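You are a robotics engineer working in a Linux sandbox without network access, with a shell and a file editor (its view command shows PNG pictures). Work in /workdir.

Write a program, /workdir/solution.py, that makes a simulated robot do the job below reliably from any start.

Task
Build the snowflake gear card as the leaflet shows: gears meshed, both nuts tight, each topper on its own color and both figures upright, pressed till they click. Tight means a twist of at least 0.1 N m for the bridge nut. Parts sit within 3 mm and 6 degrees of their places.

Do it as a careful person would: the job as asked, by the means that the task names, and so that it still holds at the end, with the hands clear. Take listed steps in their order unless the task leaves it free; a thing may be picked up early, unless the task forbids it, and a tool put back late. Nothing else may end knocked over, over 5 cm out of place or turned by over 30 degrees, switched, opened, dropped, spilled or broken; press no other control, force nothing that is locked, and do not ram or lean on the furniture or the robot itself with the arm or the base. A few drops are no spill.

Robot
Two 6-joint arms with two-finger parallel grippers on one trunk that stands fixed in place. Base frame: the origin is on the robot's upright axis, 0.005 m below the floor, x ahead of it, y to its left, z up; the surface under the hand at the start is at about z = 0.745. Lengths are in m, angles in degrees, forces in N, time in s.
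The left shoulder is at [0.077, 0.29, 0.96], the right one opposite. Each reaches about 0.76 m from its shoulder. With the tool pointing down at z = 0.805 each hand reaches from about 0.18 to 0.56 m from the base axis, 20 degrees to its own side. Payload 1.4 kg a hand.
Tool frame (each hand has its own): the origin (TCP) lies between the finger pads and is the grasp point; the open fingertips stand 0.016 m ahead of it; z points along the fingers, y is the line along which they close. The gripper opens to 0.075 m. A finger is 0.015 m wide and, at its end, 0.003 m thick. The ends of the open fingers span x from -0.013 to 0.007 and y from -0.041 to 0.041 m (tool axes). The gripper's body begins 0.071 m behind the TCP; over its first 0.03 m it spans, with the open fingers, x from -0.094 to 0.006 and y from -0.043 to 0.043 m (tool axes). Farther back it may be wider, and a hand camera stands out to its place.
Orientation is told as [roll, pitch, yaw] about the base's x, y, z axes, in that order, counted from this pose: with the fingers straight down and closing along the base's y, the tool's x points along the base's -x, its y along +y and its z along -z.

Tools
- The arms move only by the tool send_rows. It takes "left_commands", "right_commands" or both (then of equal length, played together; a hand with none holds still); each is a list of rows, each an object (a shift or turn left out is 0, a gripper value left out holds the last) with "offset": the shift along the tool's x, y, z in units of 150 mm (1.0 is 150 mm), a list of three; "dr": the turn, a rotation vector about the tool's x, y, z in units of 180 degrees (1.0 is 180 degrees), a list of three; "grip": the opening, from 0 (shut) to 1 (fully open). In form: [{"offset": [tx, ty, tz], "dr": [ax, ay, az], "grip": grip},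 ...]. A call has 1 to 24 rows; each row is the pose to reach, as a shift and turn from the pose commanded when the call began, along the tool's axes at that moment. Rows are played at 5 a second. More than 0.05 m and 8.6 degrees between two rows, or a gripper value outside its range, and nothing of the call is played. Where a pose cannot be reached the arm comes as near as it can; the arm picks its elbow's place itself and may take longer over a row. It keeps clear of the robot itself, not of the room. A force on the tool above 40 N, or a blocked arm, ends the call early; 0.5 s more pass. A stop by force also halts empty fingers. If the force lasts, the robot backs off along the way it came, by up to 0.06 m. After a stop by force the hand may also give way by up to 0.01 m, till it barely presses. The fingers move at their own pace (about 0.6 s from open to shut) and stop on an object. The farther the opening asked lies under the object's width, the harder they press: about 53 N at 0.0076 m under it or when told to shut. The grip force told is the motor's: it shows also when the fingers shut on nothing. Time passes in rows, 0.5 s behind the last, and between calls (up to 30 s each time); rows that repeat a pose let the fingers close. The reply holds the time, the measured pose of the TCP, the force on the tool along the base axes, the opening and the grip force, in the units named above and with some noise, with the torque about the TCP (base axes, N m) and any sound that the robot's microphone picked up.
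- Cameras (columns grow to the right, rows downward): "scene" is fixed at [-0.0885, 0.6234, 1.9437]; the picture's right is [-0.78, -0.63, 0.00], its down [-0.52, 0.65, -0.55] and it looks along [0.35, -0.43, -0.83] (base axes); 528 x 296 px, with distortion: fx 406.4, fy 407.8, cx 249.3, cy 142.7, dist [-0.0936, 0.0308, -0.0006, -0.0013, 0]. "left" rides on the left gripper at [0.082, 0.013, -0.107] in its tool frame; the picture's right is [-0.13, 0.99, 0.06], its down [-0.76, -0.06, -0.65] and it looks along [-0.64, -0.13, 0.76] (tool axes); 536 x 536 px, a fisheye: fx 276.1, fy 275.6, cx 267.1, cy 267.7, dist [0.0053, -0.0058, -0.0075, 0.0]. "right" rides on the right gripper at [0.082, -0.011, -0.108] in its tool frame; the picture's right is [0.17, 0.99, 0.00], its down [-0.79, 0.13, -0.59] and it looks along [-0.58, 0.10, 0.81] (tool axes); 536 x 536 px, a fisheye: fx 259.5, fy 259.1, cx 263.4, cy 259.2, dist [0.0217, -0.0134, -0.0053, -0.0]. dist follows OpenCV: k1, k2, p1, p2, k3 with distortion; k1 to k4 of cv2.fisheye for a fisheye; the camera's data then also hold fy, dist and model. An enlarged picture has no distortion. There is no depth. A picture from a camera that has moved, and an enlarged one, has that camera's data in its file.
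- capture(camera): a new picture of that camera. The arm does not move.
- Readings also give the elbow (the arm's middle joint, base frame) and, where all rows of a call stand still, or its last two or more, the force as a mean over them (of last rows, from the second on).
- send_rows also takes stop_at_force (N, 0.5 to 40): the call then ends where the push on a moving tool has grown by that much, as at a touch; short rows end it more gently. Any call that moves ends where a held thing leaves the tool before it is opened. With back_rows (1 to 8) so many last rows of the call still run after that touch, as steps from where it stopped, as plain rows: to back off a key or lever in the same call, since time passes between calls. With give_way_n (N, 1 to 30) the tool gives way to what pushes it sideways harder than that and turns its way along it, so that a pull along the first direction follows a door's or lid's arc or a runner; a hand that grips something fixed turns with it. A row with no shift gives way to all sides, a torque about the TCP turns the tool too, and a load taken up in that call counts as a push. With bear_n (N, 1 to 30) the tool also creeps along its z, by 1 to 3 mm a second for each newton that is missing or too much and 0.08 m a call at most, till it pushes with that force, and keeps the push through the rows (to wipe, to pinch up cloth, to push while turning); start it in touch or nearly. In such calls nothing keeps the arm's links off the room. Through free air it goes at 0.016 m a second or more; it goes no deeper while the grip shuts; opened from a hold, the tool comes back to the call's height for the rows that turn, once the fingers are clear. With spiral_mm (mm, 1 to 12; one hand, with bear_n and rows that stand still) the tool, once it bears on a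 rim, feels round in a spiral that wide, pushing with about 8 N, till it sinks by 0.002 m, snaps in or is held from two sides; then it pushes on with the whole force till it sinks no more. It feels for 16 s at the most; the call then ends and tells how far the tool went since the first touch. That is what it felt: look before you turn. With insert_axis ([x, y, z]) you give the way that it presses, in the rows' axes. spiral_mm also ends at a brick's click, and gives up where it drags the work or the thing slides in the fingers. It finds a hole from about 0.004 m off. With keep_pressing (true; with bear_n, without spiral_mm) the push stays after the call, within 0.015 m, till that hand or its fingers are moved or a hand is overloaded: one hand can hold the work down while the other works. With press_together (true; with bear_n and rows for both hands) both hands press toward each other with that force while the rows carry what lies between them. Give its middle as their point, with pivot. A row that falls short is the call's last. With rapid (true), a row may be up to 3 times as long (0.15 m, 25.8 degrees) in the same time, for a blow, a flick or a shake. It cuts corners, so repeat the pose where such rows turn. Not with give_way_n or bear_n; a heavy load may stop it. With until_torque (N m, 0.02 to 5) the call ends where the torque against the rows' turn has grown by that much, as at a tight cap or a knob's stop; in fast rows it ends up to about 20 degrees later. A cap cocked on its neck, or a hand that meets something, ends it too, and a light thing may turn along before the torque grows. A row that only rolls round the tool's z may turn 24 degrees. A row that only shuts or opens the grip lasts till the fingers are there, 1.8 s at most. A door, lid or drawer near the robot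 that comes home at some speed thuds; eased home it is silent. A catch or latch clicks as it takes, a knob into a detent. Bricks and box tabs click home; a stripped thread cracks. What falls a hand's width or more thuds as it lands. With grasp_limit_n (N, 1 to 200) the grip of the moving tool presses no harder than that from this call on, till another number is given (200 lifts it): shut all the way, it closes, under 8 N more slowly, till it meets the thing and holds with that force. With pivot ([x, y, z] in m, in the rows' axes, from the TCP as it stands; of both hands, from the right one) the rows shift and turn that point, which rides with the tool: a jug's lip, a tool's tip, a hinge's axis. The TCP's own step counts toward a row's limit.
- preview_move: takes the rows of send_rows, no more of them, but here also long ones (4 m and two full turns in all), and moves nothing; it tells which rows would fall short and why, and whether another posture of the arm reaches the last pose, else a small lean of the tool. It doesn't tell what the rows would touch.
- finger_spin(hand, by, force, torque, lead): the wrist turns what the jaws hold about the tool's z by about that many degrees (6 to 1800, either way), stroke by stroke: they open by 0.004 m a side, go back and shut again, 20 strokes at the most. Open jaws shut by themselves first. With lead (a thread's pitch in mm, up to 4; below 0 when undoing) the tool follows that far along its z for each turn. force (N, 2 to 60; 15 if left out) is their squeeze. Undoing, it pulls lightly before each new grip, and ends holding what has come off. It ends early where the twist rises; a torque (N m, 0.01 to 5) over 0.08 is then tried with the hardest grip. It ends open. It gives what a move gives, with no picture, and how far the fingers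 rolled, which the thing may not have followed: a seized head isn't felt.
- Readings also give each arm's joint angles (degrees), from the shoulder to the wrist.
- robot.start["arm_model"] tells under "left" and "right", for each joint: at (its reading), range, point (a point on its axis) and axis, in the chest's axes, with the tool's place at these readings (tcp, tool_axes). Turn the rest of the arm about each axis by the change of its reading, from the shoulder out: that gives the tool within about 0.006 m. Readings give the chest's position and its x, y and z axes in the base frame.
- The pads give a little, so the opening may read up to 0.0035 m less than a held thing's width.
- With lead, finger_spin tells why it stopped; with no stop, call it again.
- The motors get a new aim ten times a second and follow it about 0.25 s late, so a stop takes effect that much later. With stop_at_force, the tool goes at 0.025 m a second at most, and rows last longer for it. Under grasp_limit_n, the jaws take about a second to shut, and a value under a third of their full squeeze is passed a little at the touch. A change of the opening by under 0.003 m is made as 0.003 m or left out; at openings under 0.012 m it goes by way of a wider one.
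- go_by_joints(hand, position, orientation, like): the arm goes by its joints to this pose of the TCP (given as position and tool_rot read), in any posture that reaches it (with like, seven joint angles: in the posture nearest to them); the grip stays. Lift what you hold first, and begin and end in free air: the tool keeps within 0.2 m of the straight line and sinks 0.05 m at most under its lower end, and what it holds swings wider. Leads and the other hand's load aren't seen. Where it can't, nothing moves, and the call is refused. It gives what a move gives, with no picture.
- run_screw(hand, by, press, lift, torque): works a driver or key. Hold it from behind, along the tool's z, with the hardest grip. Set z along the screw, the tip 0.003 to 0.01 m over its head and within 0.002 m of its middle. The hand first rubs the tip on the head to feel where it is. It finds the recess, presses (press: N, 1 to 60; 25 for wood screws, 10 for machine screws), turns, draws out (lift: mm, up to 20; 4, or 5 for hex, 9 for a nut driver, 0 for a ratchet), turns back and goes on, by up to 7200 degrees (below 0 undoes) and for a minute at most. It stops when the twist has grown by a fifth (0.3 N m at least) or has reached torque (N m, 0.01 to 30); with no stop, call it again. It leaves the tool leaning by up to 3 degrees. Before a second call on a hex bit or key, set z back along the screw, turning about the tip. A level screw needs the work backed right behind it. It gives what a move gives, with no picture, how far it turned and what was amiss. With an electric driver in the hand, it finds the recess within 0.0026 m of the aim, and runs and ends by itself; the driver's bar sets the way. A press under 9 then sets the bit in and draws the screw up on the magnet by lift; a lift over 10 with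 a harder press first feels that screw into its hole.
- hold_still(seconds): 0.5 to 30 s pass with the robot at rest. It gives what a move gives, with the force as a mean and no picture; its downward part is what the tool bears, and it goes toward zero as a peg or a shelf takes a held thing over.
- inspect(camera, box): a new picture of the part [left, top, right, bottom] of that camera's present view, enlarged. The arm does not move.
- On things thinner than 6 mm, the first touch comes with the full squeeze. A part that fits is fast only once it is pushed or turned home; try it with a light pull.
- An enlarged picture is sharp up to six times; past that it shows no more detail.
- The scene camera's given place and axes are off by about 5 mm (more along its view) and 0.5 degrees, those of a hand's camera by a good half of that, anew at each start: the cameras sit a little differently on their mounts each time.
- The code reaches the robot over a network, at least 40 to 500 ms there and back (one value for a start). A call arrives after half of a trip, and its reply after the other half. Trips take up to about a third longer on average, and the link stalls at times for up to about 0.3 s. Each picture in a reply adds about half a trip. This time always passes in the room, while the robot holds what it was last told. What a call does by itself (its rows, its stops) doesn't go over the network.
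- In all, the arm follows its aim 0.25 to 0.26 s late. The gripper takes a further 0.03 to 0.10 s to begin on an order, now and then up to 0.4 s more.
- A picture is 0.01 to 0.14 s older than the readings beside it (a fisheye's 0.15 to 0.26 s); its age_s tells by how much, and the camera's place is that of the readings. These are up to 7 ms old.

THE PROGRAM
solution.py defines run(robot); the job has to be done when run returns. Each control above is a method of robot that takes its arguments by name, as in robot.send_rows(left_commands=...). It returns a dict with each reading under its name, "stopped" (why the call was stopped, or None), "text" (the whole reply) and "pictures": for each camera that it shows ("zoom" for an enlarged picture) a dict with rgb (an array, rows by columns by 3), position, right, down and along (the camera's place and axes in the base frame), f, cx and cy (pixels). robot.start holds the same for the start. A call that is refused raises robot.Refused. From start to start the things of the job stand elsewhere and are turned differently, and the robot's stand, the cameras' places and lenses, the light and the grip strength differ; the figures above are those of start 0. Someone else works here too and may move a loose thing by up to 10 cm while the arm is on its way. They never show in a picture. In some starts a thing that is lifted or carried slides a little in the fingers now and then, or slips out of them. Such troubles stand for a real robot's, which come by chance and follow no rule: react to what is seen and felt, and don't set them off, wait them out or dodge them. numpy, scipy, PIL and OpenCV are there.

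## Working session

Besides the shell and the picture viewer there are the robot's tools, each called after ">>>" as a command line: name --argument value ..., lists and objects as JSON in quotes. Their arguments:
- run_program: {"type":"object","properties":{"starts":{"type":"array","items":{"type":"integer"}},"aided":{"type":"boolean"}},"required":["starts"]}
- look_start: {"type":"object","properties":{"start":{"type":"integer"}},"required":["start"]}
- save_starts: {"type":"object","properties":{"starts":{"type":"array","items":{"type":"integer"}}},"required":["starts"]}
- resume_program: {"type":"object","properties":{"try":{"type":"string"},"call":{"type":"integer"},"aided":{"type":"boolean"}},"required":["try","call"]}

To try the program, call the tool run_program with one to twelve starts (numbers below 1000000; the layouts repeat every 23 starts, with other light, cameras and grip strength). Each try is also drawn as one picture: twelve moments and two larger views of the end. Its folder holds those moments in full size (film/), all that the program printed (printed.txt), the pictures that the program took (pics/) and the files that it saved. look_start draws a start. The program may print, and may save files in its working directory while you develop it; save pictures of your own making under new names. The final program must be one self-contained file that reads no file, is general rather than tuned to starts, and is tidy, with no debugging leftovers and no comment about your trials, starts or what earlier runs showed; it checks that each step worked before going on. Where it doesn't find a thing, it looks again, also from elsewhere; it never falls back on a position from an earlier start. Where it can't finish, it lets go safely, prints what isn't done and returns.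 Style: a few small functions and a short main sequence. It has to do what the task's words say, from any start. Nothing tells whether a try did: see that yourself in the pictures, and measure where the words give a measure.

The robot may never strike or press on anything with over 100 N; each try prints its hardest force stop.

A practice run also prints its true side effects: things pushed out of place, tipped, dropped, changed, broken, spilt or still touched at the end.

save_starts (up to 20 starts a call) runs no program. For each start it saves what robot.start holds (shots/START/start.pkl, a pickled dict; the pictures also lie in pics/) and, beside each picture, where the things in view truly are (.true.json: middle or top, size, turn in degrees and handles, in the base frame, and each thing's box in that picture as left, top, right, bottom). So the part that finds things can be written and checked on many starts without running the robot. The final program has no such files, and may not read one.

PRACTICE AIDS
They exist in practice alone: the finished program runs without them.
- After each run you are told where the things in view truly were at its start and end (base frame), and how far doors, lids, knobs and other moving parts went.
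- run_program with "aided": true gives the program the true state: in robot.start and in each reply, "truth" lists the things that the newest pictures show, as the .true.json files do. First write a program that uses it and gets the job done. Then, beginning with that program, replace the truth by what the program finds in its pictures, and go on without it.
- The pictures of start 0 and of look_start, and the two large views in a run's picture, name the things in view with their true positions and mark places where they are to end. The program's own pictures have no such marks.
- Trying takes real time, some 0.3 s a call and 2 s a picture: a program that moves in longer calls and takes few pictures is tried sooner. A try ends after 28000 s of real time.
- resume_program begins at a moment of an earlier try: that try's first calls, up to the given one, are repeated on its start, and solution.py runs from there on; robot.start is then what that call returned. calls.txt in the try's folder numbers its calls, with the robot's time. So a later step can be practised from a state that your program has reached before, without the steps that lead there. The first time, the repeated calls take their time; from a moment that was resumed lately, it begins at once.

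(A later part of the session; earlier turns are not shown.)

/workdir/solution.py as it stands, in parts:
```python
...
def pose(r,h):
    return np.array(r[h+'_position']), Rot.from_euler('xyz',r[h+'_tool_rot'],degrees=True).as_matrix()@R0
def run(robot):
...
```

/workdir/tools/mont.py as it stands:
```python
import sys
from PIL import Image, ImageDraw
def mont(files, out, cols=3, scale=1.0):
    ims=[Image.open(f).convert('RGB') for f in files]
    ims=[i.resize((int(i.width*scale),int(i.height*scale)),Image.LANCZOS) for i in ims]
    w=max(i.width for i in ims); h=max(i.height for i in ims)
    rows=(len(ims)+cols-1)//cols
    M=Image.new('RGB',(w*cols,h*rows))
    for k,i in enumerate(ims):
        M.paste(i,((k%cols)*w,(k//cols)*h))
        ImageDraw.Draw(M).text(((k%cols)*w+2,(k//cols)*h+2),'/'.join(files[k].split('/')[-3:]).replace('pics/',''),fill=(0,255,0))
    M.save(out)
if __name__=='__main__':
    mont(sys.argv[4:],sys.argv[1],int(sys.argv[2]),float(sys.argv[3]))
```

View /tmp/m.png

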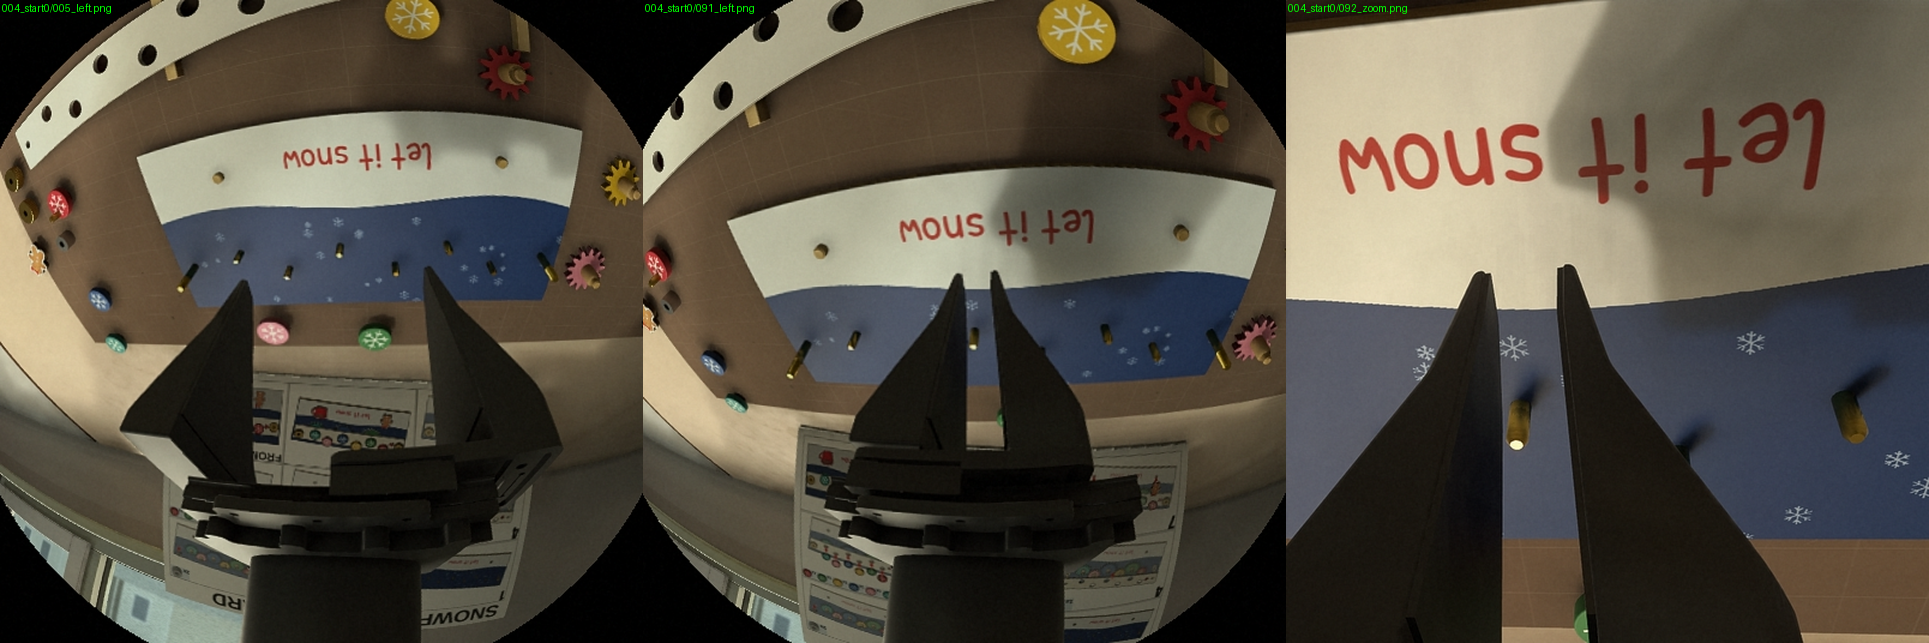

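```bash
cd /workdir; cat > tools/kin.py <<'EOF'
import numpy as np
from scipy.spatial.transform import Rotation as Rot
R0=np.diag([-1.,1,-1])
def rv(w): return Rot.from_rotvec(w).as_matrix()
class Kin:
    def __init__(s,start,h):
        m=start['arm_model'][h]; k=[0,1,3,4,5,6]
        s.at=np.radians(m['at'])[k]; s.rng=np.radians(m['range'])[k]
        s.pt=np.array(m['point'])[k]+[0,0,0.96]; s.ax=np.array(m['axis'])[k]; s.ax/=np.linalg.norm(s.ax,axis=1)[:,None]
        s.tcp=np.array(m['tcp'])+[0,0,.96]; s.R=Rot.from_matrix(np.array(m['tool_axes']).T).as_matrix()
    def fk(s,q):
        R=np.eye(3); t=np.zeros(3); A=[];P=[]
        for i in range(6):
            A.append(R@s.ax[i]);P.append(R@s.pt[i]+t)
            Ri=rv(s.ax[i]*(q[i]-s.at[i])); t=t+R@(s.pt[i]-Ri@s.pt[i]); R=R@Ri
        p=R@s.tcp+t; A=np.array(A)
        return p,R@s.R,np.vstack([np.cross(A,p-np.array(P)).T,A.T])
    def ik(s,p,R,q):
        q=q.copy()
        for _ in range(50):
            a,B,J=s.fk(q); e=np.r_[p-a,Rot.from_matrix(R@B.T).as_rotvec()]
            if np.abs(e).max()<1e-6:break
            d=np.linalg.solve(J.T@J+1e-5*np.eye(6),J.T@e); q=np.clip(q+d*min(1,0.3/np.abs(d).max()),s.rng[:,0],s.rng[:,1])
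        return q,np.abs(e).max()
EOF
python3 - <<'EOF'
import sys,pickle,re,numpy as np
sys.path.insert(0,'tools')
from kin import *
np.set_printoptions(suppress=True,linewidth=200,precision=4)
for n in range(4):
  st=pickle.load(open(f'shots/{n}/start.pkl','rb'))
  for h in ('left','right'):
    K=Kin(st,h)
    print(h,Rot.from_matrix(K.R@R0).as_euler('xyz',degrees=True),Rot.from_matrix(K.R.T@R0).as_euler('xyz',degrees=True),st[h+'_tool_rot'],K.fk(np.radians([0,0,90,90,90,0]))[0],st['chest position'])
st=pickle.load(open('shots/0/start.pkl','rb'))
K=Kin(st,'left')
for l in open('runs/004_start0/printed.txt'):
    if re.match(r'\d\.\d\d \d',l):
        a=[np.array([float(x) for x in g.replace(',',' ').split()]) for g in re.findall(r'\[(.*?)\]',l)]
        q=np.radians(a[4][[0,1,3,4,5,6]])
        qc,e=K.ik(a[0],R0,q)
        print(a[0],np.round(np.degrees(qc),2),np.round(np.degrees(q-qc),2),np.round((K.fk(q)[0]-a[0])*1000-a[1],1))
EOF
```

```text
left [-0.5046  0.1823 -0.2357] [-0.5038 -0.1844 -0.2341] [-0.5, 0.2, -0.2] [0.281  0.3    1.0437] [0.0001, -0.0, 0.96]
right [-0.9686  0.2511 -0.1253] [-0.9681 -0.2532 -0.121 ] [-1.0, 0.3, -0.1] [ 0.281  -0.2999  1.0437] [0.0001, -0.0, 0.96]
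left [-0.0592 -0.5215 -0.2175] [-0.0612  0.5213 -0.218 ] [-0.1, -0.5, -0.2] [0.281  0.3    1.0437] [-0.0001, -0.0002, 0.9599]
right [ 0.4755  0.1177 -0.0625] [ 0.4756 -0.1172 -0.0635] [0.5, 0.1, -0.1] [ 0.281  -0.3     1.0437] [-0.0001, -0.0002, 0.9599]
left [-0.2411  0.154  -0.3412] [-0.2402 -0.1554 -0.3406] [-0.2, 0.2, -0.4] [0.281  0.3    1.0436] [0.0001, -0.0001, 0.9599]
right [-0.7965  0.1599 -0.0756] [-0.7963 -0.1609 -0.0734] [-0.8, 0.2, -0.1] [ 0.281  -0.3     1.0437] [0.0001, -0.0001, 0.9599]
left [-0.3788  0.1762 -0.4246] [-0.3775 -0.179  -0.4234] [-0.4, 0.2, -0.4] [0.281  0.3    1.0437] [-0.0001, 0.0, 0.9599]
right [0.4187 0.2513 0.2158] [ 0.4178 -0.2529  0.2139] [0.4, 0.2, 0.2] [ 0.281  -0.3     1.0437] [-0.0001, 0.0, 0.9599]
[0.42 0.1  0.9 ] [26.34 42.68 64.21 73.11 90.   26.33] [ 0.26 -0.98  1.09 -0.21 -0.3   0.17] [-0.  -0.1  0. ]
[0.47 0.05 0.85] [28.84 71.56 21.5  86.94 90.   28.84] [-0.24 -3.36  5.   -2.54 -0.2  -0.34] [0.2 0.  0.3]
[0.471 0.05  0.85 ] [28.79 73.37 17.85 88.   90.   28.78] [-0.29 -2.47  3.75 -0.9  -0.2  -0.18] [-0.2  0.1  0.3]
[0.472 0.05  0.85 ] [28.74 75.4  13.75 88.   90.   28.73] [-0.14 -2.9   4.65  0.4  -0.2  -0.03] [-0.2 -0.3  0.2]
[0.473 0.05  0.85 ] [28.68 79.46  5.43 88.   90.   28.68] [-0.08 -6.76 12.77  0.4  -0.2  -0.08] [-0.1 -0.5  0.4]
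[0.474 0.05  0.85 ] [28.63 68.48 27.86 83.66 90.   28.62] [-0.13  4.32 -9.96  4.74 -0.2  -0.02] [ 0.2  0.  -0.2]
[0.475 0.05  0.85 ] [28.58 74.91 14.51 88.   90.   28.57] [-0.08 -2.01  3.39  0.5  -0.2   0.03] [-0.  -0.1 -0.2]
[0.476 0.05  0.85 ] [28.52 73.37 17.56 88.   90.   28.52] [-0.02 -0.57  0.34  0.5  -0.2   0.08] [ 0.  -0.1  0.5]
[0.475 0.05  0.85 ] [28.58 83.38  2.   88.   90.   28.57] [ -0.08 -10.68  17.9   -0.3   -0.2    0.03] [-0.1  0.  -0.2]
[0.474 0.05  0.85 ] [28.63 77.22 10.13 88.   90.   28.62] [-0.03 -5.42 12.77 -1.9  -0.2  -0.02] [-0.3  0.   0. ]
[0.473 0.05  0.85 ] [28.68 79.55  5.26 88.   90.   28.68] [-0.08 -8.85 19.94 -3.   -0.2  -0.08] [-0.1  0.1 -0. ]
[0.472 0.05  0.85 ] [28.74 73.87 16.8  88.   90.   28.73] [-0.14 -3.77  9.6  -3.5  -0.2  -0.13] [-0.2  0.1 -0.3]
[0.471 0.05  0.85 ] [28.79 73.37 17.85 88.   90.   28.78] [-0.09 -4.27 10.55 -4.6  -0.2  -0.28] [-0.1 -0.1 -0.2]
[0.47 0.05 0.85] [28.84 71.56 21.5  86.94 90.   28.84] [-0.14 -2.46  6.9  -3.54 -0.2  -0.34] [ 0.  -0.2 -0.2]
[0.469 0.05  0.85 ] [28.9  70.36 23.91 85.73 90.   28.89] [-0.2  -2.06  6.09 -3.03 -0.2  -0.19] [0.3 0.1 0.3]
[0.468 0.05  0.85 ] [28.95 69.39 25.85 84.77 90.   28.94] [-0.15 -1.29  4.45 -2.47 -0.2  -0.34] [ 0.1 -0.4 -0. ]
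[0.467 0.05  0.85 ] [29.   68.55 27.52 83.94 90.   29.  ] [-0.2  -1.75  5.18 -2.64 -0.2  -0.3 ] [0.2 0.2 0.1]
[0.466 0.05  0.85 ] [29.06 67.8  29.01 83.2  90.   29.05] [-0.16 -1.7   5.19 -2.6  -0.3  -0.35] [-0.6 -0.3 -0.4]
[0.465 0.05  0.85 ] [29.11 67.11 30.36 82.53 90.   29.1 ] [-0.21 -1.21  4.24 -2.13 -0.3  -0.3 ] [-0.5  0.  -0.2]
[0.464 0.05  0.85 ] [29.16 66.48 31.61 81.92 90.   29.16] [-0.26 -1.28  4.39 -2.22 -0.3  -0.36] [0.1 0.2 0.1]
[0.465 0.05  0.85 ] [29.11 67.11 30.36 82.53 90.   29.1 ] [-0.21 -2.01  5.84 -2.93 -0.3  -0.3 ] [0.1 0.2 0.3]
[0.466 0.05  0.85 ] [29.06 67.8  29.01 83.2  90.   29.05] [-0.16 -2.6   7.09 -3.5  -0.3  -0.25] [-0.3  0.1 -0.4]
[0.467 0.05  0.85 ] [29.   68.55 27.52 83.94 90.   29.  ] [-0.1  -3.35  7.78 -4.04 -0.3  -0.1 ] [-0.4 -0.1 -0.2]
[0.468 0.05  0.85 ] [28.95 69.39 25.85 84.77 90.   28.94] [-0.15 -4.19  7.75 -4.17 -0.2  -0.04] [ 0.2  0.5 -0.1]
[0.469 0.05  0.85 ] [28.9  70.36 23.91 85.73 90.   28.89] [-0.1  -4.96  8.89 -4.73 -0.2   0.01] [-0.3  0.1 -0.5]
[0.47 0.05 0.85] [28.84 71.56 21.5  86.94 90.   28.84] [-0.04 -5.46  9.8  -5.24 -0.2   0.06] [ 0.1 -0.3 -0. ]
[0.47  0.051 0.85 ] [28.74 70.86 22.91 86.24 90.   28.74] [-0.04 -4.76  8.49 -4.64 -0.2   0.16] [ 0.1  0.4 -0.1]
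[0.47  0.052 0.85 ] [28.65 70.26 24.12 85.63 90.   28.64] [-0.05 -4.16  7.28 -3.93 -0.2   0.26] [-0.1  0.4 -0.4]
[0.47  0.053 0.85 ] [28.55 69.72 25.2  85.09 90.   28.54] [ 0.05 -3.62  6.3  -3.49 -0.2   0.26] [-0.2 -0.  -0.4]
[0.47  0.054 0.85 ] [28.45 69.22 26.19 84.6  90.   28.45] [ 0.15 -3.12  6.51 -3.4  -0.2   0.35] [-0.3 -0.  -0.1]
[0.47  0.055 0.85 ] [28.36 68.76 27.1  84.15 90.   28.35] [ 0.24 -2.66  6.4  -3.25 -0.3   0.45] [-0.3 -0.1 -0.4]
[0.47  0.056 0.85 ] [28.26 68.33 27.95 83.73 90.   28.25] [ 0.34 -2.23  5.95 -3.13 -0.3   0.55] [-0.4 -0.4 -0.1]
[0.47  0.055 0.85 ] [28.36 68.76 27.1  84.15 90.   28.35] [ 0.34 -2.66  6.6  -3.35 -0.2   0.45] [ 0.4 -0.   0.5]
[0.47  0.054 0.85 ] [28.45 69.22 26.19 84.6  90.   28.45] [ 0.15 -3.12  7.41 -3.8  -0.2   0.35] [ 0.2 -0.2  0.2]
[0.47  0.053 0.85 ] [28.55 69.72 25.2  85.09 90.   28.54] [-0.05 -3.62  8.   -4.09 -0.2   0.26] [0.3 0.4 0.3]
[0.47  0.052 0.85 ] [28.65 70.26 24.12 85.63 90.   28.64] [-0.05 -4.16  8.38 -4.43 -0.2   0.16] [0.4 0.5 0.3]
[0.47  0.051 0.85 ] [28.74 70.86 22.91 86.24 90.   28.74] [ 0.06 -4.76  8.79 -4.84 -0.2   0.16] [-0.   0.3  0. ]
[0.47 0.05 0.85] [28.84 71.56 21.5  86.94 90.   28.84] [-0.04 -5.36 10.1  -5.44 -0.2   0.06] [ 0.   0.2 -0.2]
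[0.47  0.049 0.85 ] [28.94 72.42 19.77 87.81 90.   28.93] [-0.14 -5.72 10.53 -5.61 -0.2  -0.03] [-0.3 -0.3  0.2]
[0.47  0.048 0.85 ] [29.03 73.67 17.24 88.   90.   29.03] [-0.23 -6.67 12.36 -5.5  -0.2  -0.13] [-0.1 -0.2 -0. ]
[0.47  0.047 0.85 ] [29.13 74.51 15.47 88.   90.   29.13] [-0.23 -6.51 12.13 -4.5  -0.2  -0.13] [-0.1 -0.2  0.1]
[0.47  0.046 0.85 ] [29.23 75.51 13.54 88.   90.   29.22] [-0.33 -7.51 14.06 -4.5  -0.2  -0.22] [-0.2 -0.2  0.1]
[0.47  0.045 0.85 ] [29.32 78.55  7.32 88.   90.   29.32] [-0.32 -9.25 17.58 -3.1  -0.2  -0.22] [-0.  -0.4  0.4]
[0.47  0.044 0.85 ] [29.42 79.82  4.72 88.   90.   29.42] [ -0.42 -10.52  20.08  -3.1   -0.2   -0.42] [-0.  -0.5  0.6]
[0.47  0.045 0.85 ] [29.32 74.22 15.86 88.   90.   29.32] [-0.32 -4.92  8.94 -3.1  -0.2  -0.32] [-0.  -0.5  0.6]
[0.47  0.046 0.85 ] [29.23 75.27 14.02 88.   90.   29.22] [-0.23 -5.97 10.78 -3.1  -0.2  -0.22] [-0.1 -0.5  0.5]
[0.47  0.047 0.85 ] [29.13 74.51 15.47 88.   90.   29.13] [-0.13 -5.21 10.63 -3.6  -0.2  -0.13] [ 0.1 -0.   0.4]
[0.47  0.048 0.85 ] [29.03 73.67 17.24 88.   90.   29.03] [-0.23 -4.67 10.96 -4.4  -0.2  -0.13] [0.1 0.2 0.2]
[0.47  0.049 0.85 ] [28.94 72.42 19.78 87.81 90.   28.93] [-0.04 -3.42  8.42 -4.31 -0.2  -0.03] [ 0.2  0.1 -0.1]
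[0.47 0.05 0.85] [28.84 71.56 21.5  86.94 90.   28.84] [ 0.06 -2.86  7.6  -3.84 -0.2   0.06] [ 0.2  0.2 -0.3]
[0.47  0.05  0.851] [28.84 71.89 20.62 87.5  90.   28.84] [-0.04 -3.19  8.48 -4.3  -0.2   0.06] [-0.   0.5 -0.5]
[0.47  0.05  0.852] [28.84 72.28 19.59 88.   90.   28.84] [ 0.06 -3.88  9.51 -4.9  -0.2   0.06] [ 0.1 -0.2  0.1]
[0.47  0.05  0.853] [28.84 72.8  18.31 88.   90.   28.84] [ 0.06 -4.4  10.79 -4.9  -0.2   0.06] [ 0.1 -0.2  0.2]
[0.47  0.05  0.854] [28.84 73.67 16.29 88.   90.   28.84] [ 0.06 -5.17 12.21 -4.3  -0.2   0.16] [-0.1  0.1 -0.4]
[0.47  0.05  0.855] [28.84 74.59 14.13 88.   90.   28.84] [ 0.16 -6.09 13.67 -3.9  -0.2   0.16] [ 0.  -0.  -0.2]
[0.47  0.05  0.856] [28.84 74.53 14.08 88.   90.   28.84] [ 0.06 -6.03 13.12 -3.5  -0.2   0.16] [-0.3  0.2 -0.6]
[0.47  0.05  0.855] [28.84 74.59 14.13 88.   90.   28.84] [ 0.06 -6.09 12.87 -3.6  -0.2   0.16] [0.4 0.3 0.2]
[0.47  0.05  0.854] [28.84 73.67 16.29 88.   90.   28.84] [ 0.06 -5.27 11.21 -3.9  -0.2   0.16] [-0.1  0.2  0.3]
[0.47  0.05  0.853] [28.84 72.8  18.31 88.   90.   28.84] [ 0.06 -4.3   9.59 -4.2  -0.2   0.06] [-0.   0.1 -0.2]
[0.47  0.05  0.852] [28.84 72.28 19.59 88.   90.   28.84] [ 0.06 -3.98  9.51 -4.9  -0.2   0.06] [ 0.  -0.1 -0. ]
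[0.47  0.05  0.851] [28.84 71.89 20.62 87.5  90.   28.84] [ 0.06 -3.59  8.88 -4.6  -0.2   0.06] [-0.2 -0.2  0.1]
[0.47 0.05 0.85] [28.84 71.56 21.5  86.94 90.   28.84] [ 0.06 -3.66  9.5  -4.94 -0.2   0.06] [-0.4 -0.1  0. ]
[0.47  0.05  0.849] [28.84 71.29 22.29 86.43 90.   28.84] [ 0.06 -3.39  8.71 -4.43 -0.2   0.06] [-0.4 -0.1  0.1]
[0.47  0.05  0.848] [28.84 71.04 23.01 85.96 90.   28.84] [ 0.06 -3.14  8.09 -4.16 -0.2   0.06] [-0.2 -0.   0.1]
[0.47  0.05  0.847] [28.84 70.83 23.67 85.51 90.   28.84] [-0.04 -2.93  7.73 -4.01 -0.2   0.06] [ 0.   0.2 -0.4]
[0.47  0.05  0.846] [28.84 70.64 24.28 85.09 90.   28.84] [ 0.06 -2.74  7.12 -3.49 -0.2   0.06] [-0.4  0.  -0.2]
[0.47  0.05  0.845] [28.84 70.46 24.86 84.69 90.   28.84] [ 0.16 -2.56  6.84 -3.49 -0.2   0.06] [-0.4 -0.1 -0. ]
[0.47  0.05  0.844] [28.84 70.3  25.4  84.3  90.   28.84] [ 0.06 -2.4   6.3  -3.1  -0.2   0.06] [-0.4  0.2 -0.2]
[0.47  0.05  0.845] [28.84 70.46 24.86 84.69 90.   28.84] [ 0.06 -2.56  6.84 -3.59 -0.2   0.06] [-0.1  0.3 -0.6]
[0.47  0.05  0.846] [28.84 70.64 24.28 85.09 90.   28.84] [ 0.06 -2.74  7.32 -3.79 -0.2   0.06] [-0.1  0.1  0.1]
[0.47  0.05  0.847] [28.84 70.83 23.67 85.51 90.   28.84] [ 0.06 -2.93  7.63 -4.01 -0.2   0.06] [-0.3 -0.3  0.1]
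[0.47  0.05  0.848] [28.84 71.04 23.01 85.96 90.   28.84] [ 0.06 -3.14  7.79 -4.16 -0.2   0.06] [0.  0.2 0.1]
[0.47  0.05  0.849] [28.84 71.29 22.29 86.43 90.   28.84] [ 0.06 -3.39  8.51 -4.73 -0.2   0.06] [ 0.2  0.  -0.1]
[0.47 0.05 0.85] [28.84 71.56 21.5  86.94 90.   28.84] [ 0.06 -3.66  7.4  -4.14 -0.2   0.06] [-0.   0.  -0.1]
[0.47 0.05 0.8 ] [28.84 69.01 37.99 73.   90.   28.84] [ 0.36 -1.71  4.41 -2.1  -0.2  -0.14] [-0.3  0.1 -0.2]
```

```bash
cd /workdir; cat tools/kin.py > solution.py; cat >> solution.py <<'EOF'
import time,pickle,os
def pose(r,h):
    return np.array(r[h+'_position']), Rot.from_euler('xyz',r[h+'_tool_rot'],degrees=True).as_matrix()@R0
def ori(r,p,y): return Rot.from_euler('xyz',[r,p,y],degrees=True).as_matrix()@R0
def run(robot):
    T0=time.time()
    cmd={h:pose(robot.start,h) for h in ('left','right')}
    K={h:Kin(robot.start,h) for h in cmd}
    log=[]
    def go(h,p,R,n=None,hold=0,grip=None,tag='',pic=False,**kw):
        p0,Rc=cmd[h]
        d=Rc.T@(np.array(p)-p0); w=Rot.from_matrix(Rc.T@R).as_rotvec()
        n=n or int(max(np.linalg.norm(d)/0.04,np.degrees(np.linalg.norm(w))/8))+1
        rows=[dict(offset=list(d/0.15*min(1,(i+1)/n)),dr=list(w/np.pi*min(1,(i+1)/n))) for i in range(n+hold)]
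        if grip is not None:
            for x in rows: x['grip']=grip
        r=robot.send_rows(**{h+'_commands':rows},**kw)
        if r['stopped']: print(r['text'])
        cmd[h]=(np.array(p),R)
        e=dict(h=h,p=np.array(p),R=R,r=r,tag=tag)
        if pic: e['pic']=robot.capture(camera=h)['pictures'][h]
        log.append(e)
        return r
    rng=np.random.default_rng(1)
    home={'left':[0.3,0.4,0.95],'right':[0.3,-0.4,0.95]}
    for h in home: go(h,home[h],ori(0,0,0))
    for h,s in (('left',1),('right',-1)):
        for i in range(16):
            p=[rng.uniform(0.45,0.55),s*rng.uniform(-0.03,0.15),rng.uniform(0.83,0.92)]
            go(h,p,ori(rng.uniform(-10,10),-rng.uniform(25,40),-s*rng.uniform(-20,60)),hold=1,tag='rand',pic=True,grip=[1,0,0.2,0.4][i//4])
        r=go(h,[0.52,0.05*s,0.83],ori(0,-30,-s*28),hold=2,grip=1)
        q=K[h].ik(*cmd[h],np.radians(r[h+'_joint angles'])[[0,1,3,4,5,6]])[0]
        for sg in [1]*8+[-1]*14+[1]*14:
            q=q+sg*np.radians([0.2,0.3,0.3,0.3,0.3,0.3])*[1,-1,1,1,1,1]
            go(h,*K[h].fk(q)[:2],hold=1,tag='stair',pic=True)
        go(h,home[h],ori(0,0,0))
    pickle.dump(dict(start=robot.start,log=log),open('log.pkl','wb'))
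    print(T0,time.time()-T0,os.getcwd())
EOF
```

```text
(no output)
```

>>> run_program --starts '[0,1,2]'

```text
start 0: the program ran to its end; ended at 143 s after 214 calls; force stops 0; side effects: none; picture: runs/005_start0/film.png
truly, at the start (base frame, m): red gear middle [0.393, 0.148, 0.764], turned 86.0 degrees; green gear middle [0.304, 0.402, 0.764], turned 102.0 degrees; yellow gear middle [0.456, 0.251, 0.764], turned 113.0 degrees; blue gear middle [0.593, 0.381, 0.764], turned 57.0 degrees; pink gear middle [0.535, 0.237, 0.764], turned 17.0 degrees; teal gear middle [0.435, 0.361, 0.764], turned -36.0 degrees; steel spacer middle [0.416, 0.417, 0.751], turned -76.0 degrees; steel spacer middle [0.462, -0.218, 0.757], turned -163.0 degrees; white bridge strip middle [0.342, -0.079, 0.761], turned -84.0 degrees; red snowflake topper middle [0.424, -0.196, 0.763], turned -26.0 degrees; green snowflake topper middle [0.6, 0.055, 0.757], turned -173.0 degrees; yellow snowflake topper middle [0.362, 0.095, 0.757], turned -108.0 degrees; blue snowflake topper middle [0.535, -0.215, 0.757], turned 169.0 degrees; pink snowflake topper middle [0.588, -0.033, 0.757], turned 84.0 degrees; teal snowflake topper middle [0.601, -0.239, 0.757], turned -85.0 degrees; bridge nut middle [0.416, -0.253, 0.757], turned -5.0 degrees
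truly, at the end (base frame, m): red gear middle [0.393, 0.148, 0.764], turned 86.0 degrees; green gear middle [0.304, 0.402, 0.764], turned 102.0 degrees; yellow gear middle [0.456, 0.251, 0.764], turned 113.0 degrees; blue gear middle [0.593, 0.381, 0.764], turned 57.0 degrees; pink gear middle [0.535, 0.237, 0.764], turned 17.0 degrees; teal gear middle [0.435, 0.361, 0.764], turned -36.0 degrees; steel spacer middle [0.416, 0.417, 0.751], turned -76.0 degrees; steel spacer middle [0.462, -0.218, 0.757], turned -163.0 degrees; white bridge strip middle [0.342, -0.079, 0.761], turned -84.0 degrees; red snowflake topper middle [0.424, -0.196, 0.763], turned -26.0 degrees; green snowflake topper middle [0.6, 0.055, 0.757], turned -173.0 degrees; yellow snowflake topper middle [0.362, 0.095, 0.757], turned -108.0 degrees; blue snowflake topper middle [0.535, -0.215, 0.757], turned 169.0 degrees; pink snowflake topper middle [0.588, -0.033, 0.757], turned 84.0 degrees; teal snowflake topper middle [0.601, -0.239, 0.757], turned -85.0 degrees; bridge nut middle [0.416, -0.253, 0.757], turned -5.0 degrees
1799060568.0156882 141.39974069595337 /workdir/runs/005_start0

start 1: the program ran to its end; ended at 183 s after 214 calls; force stops 0; side effects: none; picture: runs/005_start1/film.png
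truly, at the start (base frame, m): red gear middle [0.262, 0.05, 0.755], turned 82.0 degrees; green gear middle [0.579, 0.308, 0.755], turned -68.0 degrees; yellow gear middle [0.309, 0.191, 0.755], turned 65.0 degrees; blue gear middle [0.514, 0.27, 0.755], turned 107.0 degrees; pink gear middle [0.58, 0.258, 0.755], turned -64.0 degrees; teal gear middle [0.434, 0.311, 0.755], turned 51.0 degrees; steel spacer middle [0.349, 0.264, 0.749], turned -113.0 degrees; steel spacer middle [0.351, -0.206, 0.749], turned -90.0 degrees; white bridge strip middle [0.259, -0.193, 0.745], turned 92.0 degrees; red snowflake topper middle [0.486, -0.2, 0.754], turned 57.0 degrees; green snowflake topper middle [0.57, -0.128, 0.748], turned -74.0 degrees; yellow snowflake topper middle [0.572, -0.28, 0.748], turned -95.0 degrees; blue snowflake topper middle [0.524, -0.281, 0.748], turned 17.0 degrees; pink snowflake topper middle [0.463, -0.308, 0.748], turned -158.0 degrees; teal snowflake topper middle [0.586, -0.214, 0.748], turned 51.0 degrees; bridge nut middle [0.323, 0.023, 0.749], turned 77.0 degrees
truly, at the end (base frame, m): red gear middle [0.262, 0.05, 0.755], turned 82.0 degrees; green gear middle [0.579, 0.308, 0.755], turned -68.0 degrees; yellow gear middle [0.309, 0.191, 0.755], turned 65.0 degrees; blue gear middle [0.514, 0.27, 0.755], turned 107.0 degrees; pink gear middle [0.58, 0.258, 0.755], turned -64.0 degrees; teal gear middle [0.434, 0.311, 0.755], turned 51.0 degrees; steel spacer middle [0.349, 0.264, 0.749], turned -113.0 degrees; steel spacer middle [0.351, -0.206, 0.749], turned -90.0 degrees; white bridge strip middle [0.259, -0.193, 0.745], turned 92.0 degrees; red snowflake topper middle [0.486, -0.2, 0.754], turned 57.0 degrees; green snowflake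 topper middle [0.57, -0.128, 0.748], turned -74.0 degrees; yellow snowflake topper middle [0.572, -0.28, 0.748], turned -95.0 degrees; blue snowflake topper middle [0.524, -0.281, 0.748], turned 17.0 degrees; pink snowflake topper middle [0.463, -0.308, 0.748], turned -158.0 degrees; teal snowflake topper middle [0.586, -0.214, 0.748], turned 51.0 degrees; bridge nut middle [0.323, 0.023, 0.749], turned 77.0 degrees
1799060570.6324184 155.93282985687256 /workdir/runs/005_start1

start 2: the program ran to its end; ended at 151 s after 214 calls; force stops 0; side effects: none; picture: runs/005_start2/film.png
truly, at the start (base frame, m): red gear middle [0.451, 0.15, 0.765], turned 33.0 degrees; green gear middle [0.508, 0.347, 0.763], turned -106.0 degrees; yellow gear middle [0.417, 0.29, 0.765], turned 10.0 degrees; blue gear middle [0.516, 0.213, 0.765], turned 125.0 degrees; pink gear middle [0.601, 0.3, 0.765], turned 154.0 degrees; teal gear middle [0.315, 0.268, 0.765], turned -15.0 degrees; steel spacer middle [0.367, 0.053, 0.759], turned -89.0 degrees; steel spacer middle [0.534, -0.296, 0.759], turned -133.0 degrees; white bridge strip middle [0.4, -0.203, 0.762], turned -89.0 degrees; red snowflake topper middle [0.556, -0.185, 0.764], turned 156.0 degrees; green snowflake topper middle [0.635, 0.021, 0.759], turned -118.0 degrees; yellow snowflake topper middle [0.647, -0.249, 0.759], turned -79.0 degrees; blue snowflake topper middle [0.699, -0.308, 0.753], turned 167.0 degrees; pink snowflake topper middle [0.371, -0.366, 0.759], turned 170.0 degrees; teal snowflake topper middle [0.637, -0.297, 0.759], turned -137.0 degrees; bridge nut middle [0.561, -0.336, 0.759], turned -58.0 degrees
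truly, at the end (base frame, m): red gear middle [0.451, 0.15, 0.765], turned 33.0 degrees; green gear middle [0.508, 0.347, 0.763], turned -106.0 degrees; yellow gear middle [0.417, 0.29, 0.765], turned 10.0 degrees; blue gear middle [0.516, 0.213, 0.765], turned 125.0 degrees; pink gear middle [0.601, 0.3, 0.765], turned 154.0 degrees; teal gear middle [0.315, 0.268, 0.765], turned -15.0 degrees; steel spacer middle [0.367, 0.053, 0.759], turned -89.0 degrees; steel spacer middle [0.534, -0.296, 0.759], turned -133.0 degrees; white bridge strip middle [0.4, -0.203, 0.762], turned -89.0 degrees; red snowflake topper middle [0.556, -0.185, 0.764], turned 156.0 degrees; green snowflake topper middle [0.635, 0.021, 0.759], turned -118.0 degrees; yellow snowflake topper middle [0.647, -0.249, 0.759], turned -79.0 degrees; blue snowflake topper middle [0.699, -0.308, 0.753], turned 167.0 degrees; pink snowflake topper middle [0.371, -0.366, 0.759], turned 170.0 degrees; teal snowflake topper middle [0.637, -0.297, 0.759], turned -137.0 degrees; bridge nut middle [0.561, -0.336, 0.759], turned -58.0 degrees
1799060569.6570797 144.1314878463745 /workdir/runs/005_start2
```

```bash
cd /workdir; df -h /workdir /tmp; du -sh runs; python3 -c "import cv2,scipy,numpy;print(cv2.__version__,scipy.__version__,numpy.__version__)"; python3 -c "import matplotlib"; python3 - <<'EOF'
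import sys,pickle,re,numpy as np
sys.path.insert(0,'tools')
from kin import *
np.set_printoptions(suppress=True,linewidth=200,precision=4)
D=pickle.load(open('runs/005_start0/log.pkl','rb'))
K={h:Kin(D['start'],h) for h in ('left','right')}
for e in D['log'][:56]:
    h=e['h'];r=e['r']
    q=np.radians(r[h+'_joint angles'])[[0,1,3,4,5,6]]
    qc,er=K[h].ik(e['p'],e['R'],q)
    print(e['tag'],np.round(np.degrees(qc),1),np.round(np.degrees(q-qc),1),np.round((r[h+'_position']-e['p'])*1000,1))
for s in range(3):
  D=pickle.load(open(f'runs/005_start{s}/log.pkl','rb'))
  for h in K:
    E=[]
    for e in D['log']:
      if e['h']==h and e['tag']=='stair':
        q=np.radians(e['r'][h+'_joint angles'])[[0,1,3,4,5,6]]
        E.append(np.degrees(q-K[h].ik(e['p'],e['R'],q)[0]))
    E=np.array(E); print(s,h,E[17:22].mean(0).round(2),E[-5:].mean(0).round(2),E[-5:].std(0).round(2))
EOF
python3 tools/mont.py /tmp/m.png 4 0.9 $(ls runs/005_start0/pics/*left.png | sed -n '2p;7p;11p;20p') $(ls runs/005_start1/pics/*right.png | sed -n '2p;7p;11p;20p')  $(ls runs/005_start2/pics/*left.png | sed -n '3p;8p;14p;20p')
```

```text
Filesystem      Size  Used Avail Use% Mounted on
/dev/vda        252G  1.8G   80G   3% /
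/dev/vda        252G  1.8G   80G   3% /
415M	runs
4.12.0 1.16.1 2.3.5
 [-19.4   6.7 104.3  69.   90.  -19.4] [-0.  -0.9  0.9  0.3  0.   0.1] [-4.9 -1.8  0.9]
 [-19.4   6.7 104.3  69.   90.  -19.4] [-0.3 -0.8 -0.3  0.7  0.4 -0.2] [-2.4 -1.8  5.5]
rand [ 23.8  33.8  95.   23.3 103.8   8.9] [ 0.2 -1.6  1.3  0.5 -0.4 -0. ] [-6.2  0.8  4.8]
rand [25.9 39.3 80.  24.1 82.2  2.3] [ 0.  -0.8  0.7 -0.   0.5  0.4] [-2.2  1.4  2.1]
rand [24.6 31.8 93.5 28.  94.7 11. ] [ 0.3  0.9 -0.2 -1.1 -0.6 -0.5] [ 2.1 -5.3 -4.7]
rand [ 30.5  36.2  78.1  38.5  71.5 -24.7] [-0.5 -0.8  0.9 -0.7  0.4  0.1] [1.9 4.6 2.2]
rand [ 18.7  51.7  53.8  55.3  69.6 -36.5] [-0.2 -1.9  2.6 -1.3  0.6 -0.1] [-1.5  4.2  4.2]
rand [ 34.7  40.6  75.   30.2  84.9 -15.4] [ 0.1  0.6  0.   0.2 -0.5 -0.4] [-2.7 -0.9 -6.1]
rand [ 25.1  28.2  98.1  24.4  68.9 -20.3] [ 0.3  0.3 -0.6  1.   0.5  0.4] [-1.6 -0.7 -0.4]
rand [31.4 39.8 71.  36.8 85.4 -7.5] [-0.2 -1.   0.7 -0.1 -0.5 -0.4] [-1.2  1.5  5.3]
rand [ 24.6  24.   97.7  30.1  86.5 -17.2] [ 0.4  1.  -1.3  0.7 -0.2  0.2] [ 1.1 -4.  -1.6]
rand [ 42.9  35.9  78.8  32.6 112.   21.1] [ 0.1 -1.   0.5 -0.1 -0.2 -0.2] [-1.1 -0.3  5.5]
rand [ 44.   44.3  67.9  40.8 117.3  36.2] [-0.2 -0.6  0.1 -0.1 -0.4 -0.2] [0.6 0.5 3.3]
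rand [ 31.8  31.   84.3  40.  105.1  12.2] [ 0.1  1.1 -0.6 -0.5  0.3  0.1] [ 3.6 -1.5 -4.6]
rand [ 22.2  49.4  59.6  44.7  64.2 -28.2] [ 0.3 -1.   0.8 -0.5  0.6  0.3] [-0.9 -1.4  4.8]
rand [21.3 30.9 90.8 22.5 99.4 19.6] [ 0.1  0.9 -0.3  0.1 -0.7 -0.2] [-0.7 -3.1 -6. ]
rand [34.5 53.2 47.2 49.3 98.3 25.1] [-0.4 -0.8  0.6 -0.3  0.2 -0.3] [2.4 4.4 5.4]
rand [31.4 47.3 66.7 35.6 88.9 15.5] [ 0.2  1.2 -0.9  0.3  0.6  0.1] [ 0.6 -0.6 -7.1]
 [28.6 44.6 79.6 25.8 90.3  0.5] [ 0.2  1.2 -0.3  0.2 -0.3  0.6] [-3.3 -1.9 -9.1]
stair [28.8 44.3 79.9 26.1 90.6  0.8] [ 0.   1.  -0.2 -0.1 -0.4  0.2] [-1.6 -1.4 -8. ]
stair [29.  44.  80.2 26.4 90.9  1.1] [-0.1  0.6  0.6 -0.5 -0.7  0. ] [-2.9 -0.2 -7.7]
stair [29.2 43.7 80.5 26.7 91.2  1.4] [-0.1  0.7  0.4 -0.8 -0.4 -0.2] [-0.8  0.2 -7.7]
stair [29.4 43.4 80.8 27.  91.5  1.7] [-0.2  0.8  0.2 -0.7 -0.3 -0.3] [ 0.7  1.1 -7.7]
stair [29.6 43.1 81.1 27.3 91.8  2. ] [-0.2  0.9  0.1 -0.6 -0.2 -0.3] [ 0.1  1.1 -7.6]
stair [29.8 42.8 81.4 27.6 92.1  2.3] [-0.3  0.8  0.1 -0.3 -0.5 -0.3] [ 0.1  1.8 -7.1]
stair [30.  42.5 81.7 27.9 92.4  2.6] [-0.3  0.9 -0.1 -0.5 -0.3 -0.2] [ 1.5  1.  -6.6]
stair [30.2 42.2 82.  28.2 92.7  2.9] [-0.4  0.7  0.2 -0.8 -0.6 -0.4] [ 1.4  0.9 -6.3]
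stair [30.  42.5 81.7 27.9 92.4  2.6] [-0.2  0.5  0.4 -0.2 -0.3 -0.2] [-1.6  1.5 -6.1]
stair [29.8 42.8 81.4 27.6 92.1  2.3] [-0.1  0.2 -0.   0.3 -0.1  0.1] [-0.8  1.  -2.3]
stair [29.6 43.1 81.1 27.3 91.8  2. ] [ 0.  -0.1  0.2  0.5  0.   0.2] [-2.8  1.4 -1.5]
stair [29.4 43.4 80.8 27.  91.5  1.7] [ 0.2 -0.4  0.4 -0.   0.3  0.2] [-1.2 -0.5  1. ]
stair [29.2 43.7 80.5 26.7 91.2  1.4] [ 0.3 -0.7  0.6  0.3  0.6  0.5] [-3.4 -0.2  1.8]
stair [29.  44.  80.2 26.4 90.9  1.1] [ 0.5 -0.8  0.6  0.4  0.7  0.5] [-4.2 -0.8  3.2]
stair [28.8 44.3 79.9 26.1 90.6  0.8] [ 0.3 -0.6  0.3  0.3  0.4  0.3] [-1.9 -1.3  3. ]
stair [28.6 44.6 79.6 25.8 90.3  0.5] [ 0.3 -0.7  0.5  0.4  0.4  0.2] [-3.3 -0.3  2.8]
stair [28.4 44.9 79.3 25.5 90.   0.2] [ 0.4 -0.4 -0.1  0.7  0.7  0.4] [-1.9 -1.   2.6]
stair [28.2 45.2 79.  25.2 89.7 -0.1] [ 0.3 -0.6  0.2  0.8  0.3  0.4] [-3.4 -0.8  2.6]
stair [28.  45.5 78.7 24.9 89.4 -0.4] [ 0.4 -0.6  0.4  0.8  0.5  0.3] [-4.5 -0.5  1.8]
stair [27.8 45.8 78.4 24.6 89.1 -0.7] [ 0.1 -0.8  0.5  0.4  0.3  0.2] [-2.2  0.3  4. ]
stair [27.6 46.1 78.1 24.3 88.8 -1. ] [ 0.3 -0.5  0.2  0.6  0.5  0.3] [-2.6 -0.6  2.5]
stair [27.4 46.4 77.8 24.  88.5 -1.3] [ 0.4 -0.4 -0.   0.8  0.6  0.3] [-2.8 -1.4  2.3]
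stair [27.6 46.1 78.1 24.3 88.8 -1. ] [ 0.2 -0.1 -0.3  0.4  0.3  0. ] [-0.3 -1.3  1.9]
stair [27.8 45.8 78.4 24.6 89.1 -0.7] [ 0.1  0.1 -0.3 -0.   0.1 -0.3] [ 0.9 -0.9  0.3]
stair [28.  45.5 78.7 24.9 89.4 -0.4] [ 0.   0.4 -0.5  0.1 -0.1 -0.3] [ 1.  -0.8 -1.5]
stair [28.2 45.2 79.  25.2 89.7 -0.1] [-0.1  0.7 -0.4 -0.2 -0.4 -0.3] [ 1.8 -0.9 -3.5]
stair [28.4 44.9 79.3 25.5 90.   0.2] [-0.3  1.  -0.7  0.3 -0.6 -0.4] [ 1.3  0.7 -5.4]
stair [28.6 44.6 79.6 25.8 90.3  0.5] [-0.3  1.1 -0.8 -0.  -0.4 -0.5] [ 2.3  1.  -5.7]
stair [28.8 44.3 79.9 26.1 90.6  0.8] [-0.4  1.  -0.5 -0.2 -0.6 -0.3] [ 2.4  0.9 -6. ]
stair [29.  44.  80.2 26.4 90.9  1.1] [-0.4  0.9 -0.3 -0.6 -0.5 -0.3] [ 2.7  0.9 -5.4]
stair [29.2 43.7 80.5 26.7 91.2  1.4] [-0.3  0.7 -0.1  0.2 -0.6 -0.1] [-1.1  1.8 -6.4]
stair [29.4 43.4 80.8 27.  91.5  1.7] [-0.5  1.  -0.3 -0.2 -0.9 -0.5] [ 1.4  1.8 -7. ]
stair [29.6 43.1 81.1 27.3 91.8  2. ] [-0.5  1.2 -0.6 -0.  -0.7 -0.4] [ 1.8  1.3 -7.1]
stair [29.8 42.8 81.4 27.6 92.1  2.3] [-0.3  1.1 -0.6 -0.1 -0.6 -0.3] [ 1.9  0.1 -6.3]
stair [30.  42.5 81.7 27.9 92.4  2.6] [-0.3  1.1 -0.6 -0.3 -0.4 -0.3] [ 2.7 -0.5 -5.4]
stair [30.2 42.2 82.  28.2 92.7  2.9] [-0.2  0.8 -0.3 -0.6 -0.4 -0.3] [ 2.4 -0.3 -5.3]
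 [-19.4   6.7 104.3  69.   90.  -19.4] [ 1.   0.3  1.1 -1.  -0.4  0.9] [ 0.6 -6.  -6.1]
0 left [ 0.32 -0.53  0.23  0.66  0.46  0.3 ] [-0.34  1.09 -0.51 -0.26 -0.58 -0.36] [0.12 0.14 0.15 0.21 0.19 0.08]
0 right [ 0.28 -0.65  0.42  0.45  0.55  0.37] [-0.22  0.93 -0.18 -0.37 -0.43 -0.43] [0.08 0.1  0.21 0.17 0.1  0.08]
1 left [ 0.24 -0.67  0.23  0.56  0.4   0.34] [-0.32  1.09 -0.45 -0.24 -0.4  -0.29] [0.08 0.08 0.13 0.13 0.15 0.06]
1 right [ 0.38 -0.71  0.26  0.25  0.53  0.23] [-0.26  1.03 -0.18 -0.49 -0.53 -0.29] [0.06 0.05 0.06 0.21 0.14 0.09]
2 left [ 0.18 -0.81  0.45  0.44  0.26  0.32] [-0.34  1.03 -0.25 -0.44 -0.48 -0.39] [0.05 0.18 0.13 0.19 0.14 0.09]
2 right [ 0.32 -0.69  0.32  0.63  0.55  0.41] [-0.22  1.15 -0.18 -0.35 -0.41 -0.37] [0.05 0.07 0.14 0.19 0.17 0.17]Traceback (most recent call last):
  File "<string>", line 1, in <module>
    import matplotlib
ModuleNotFoundError: No module named 'matplotlib'
```

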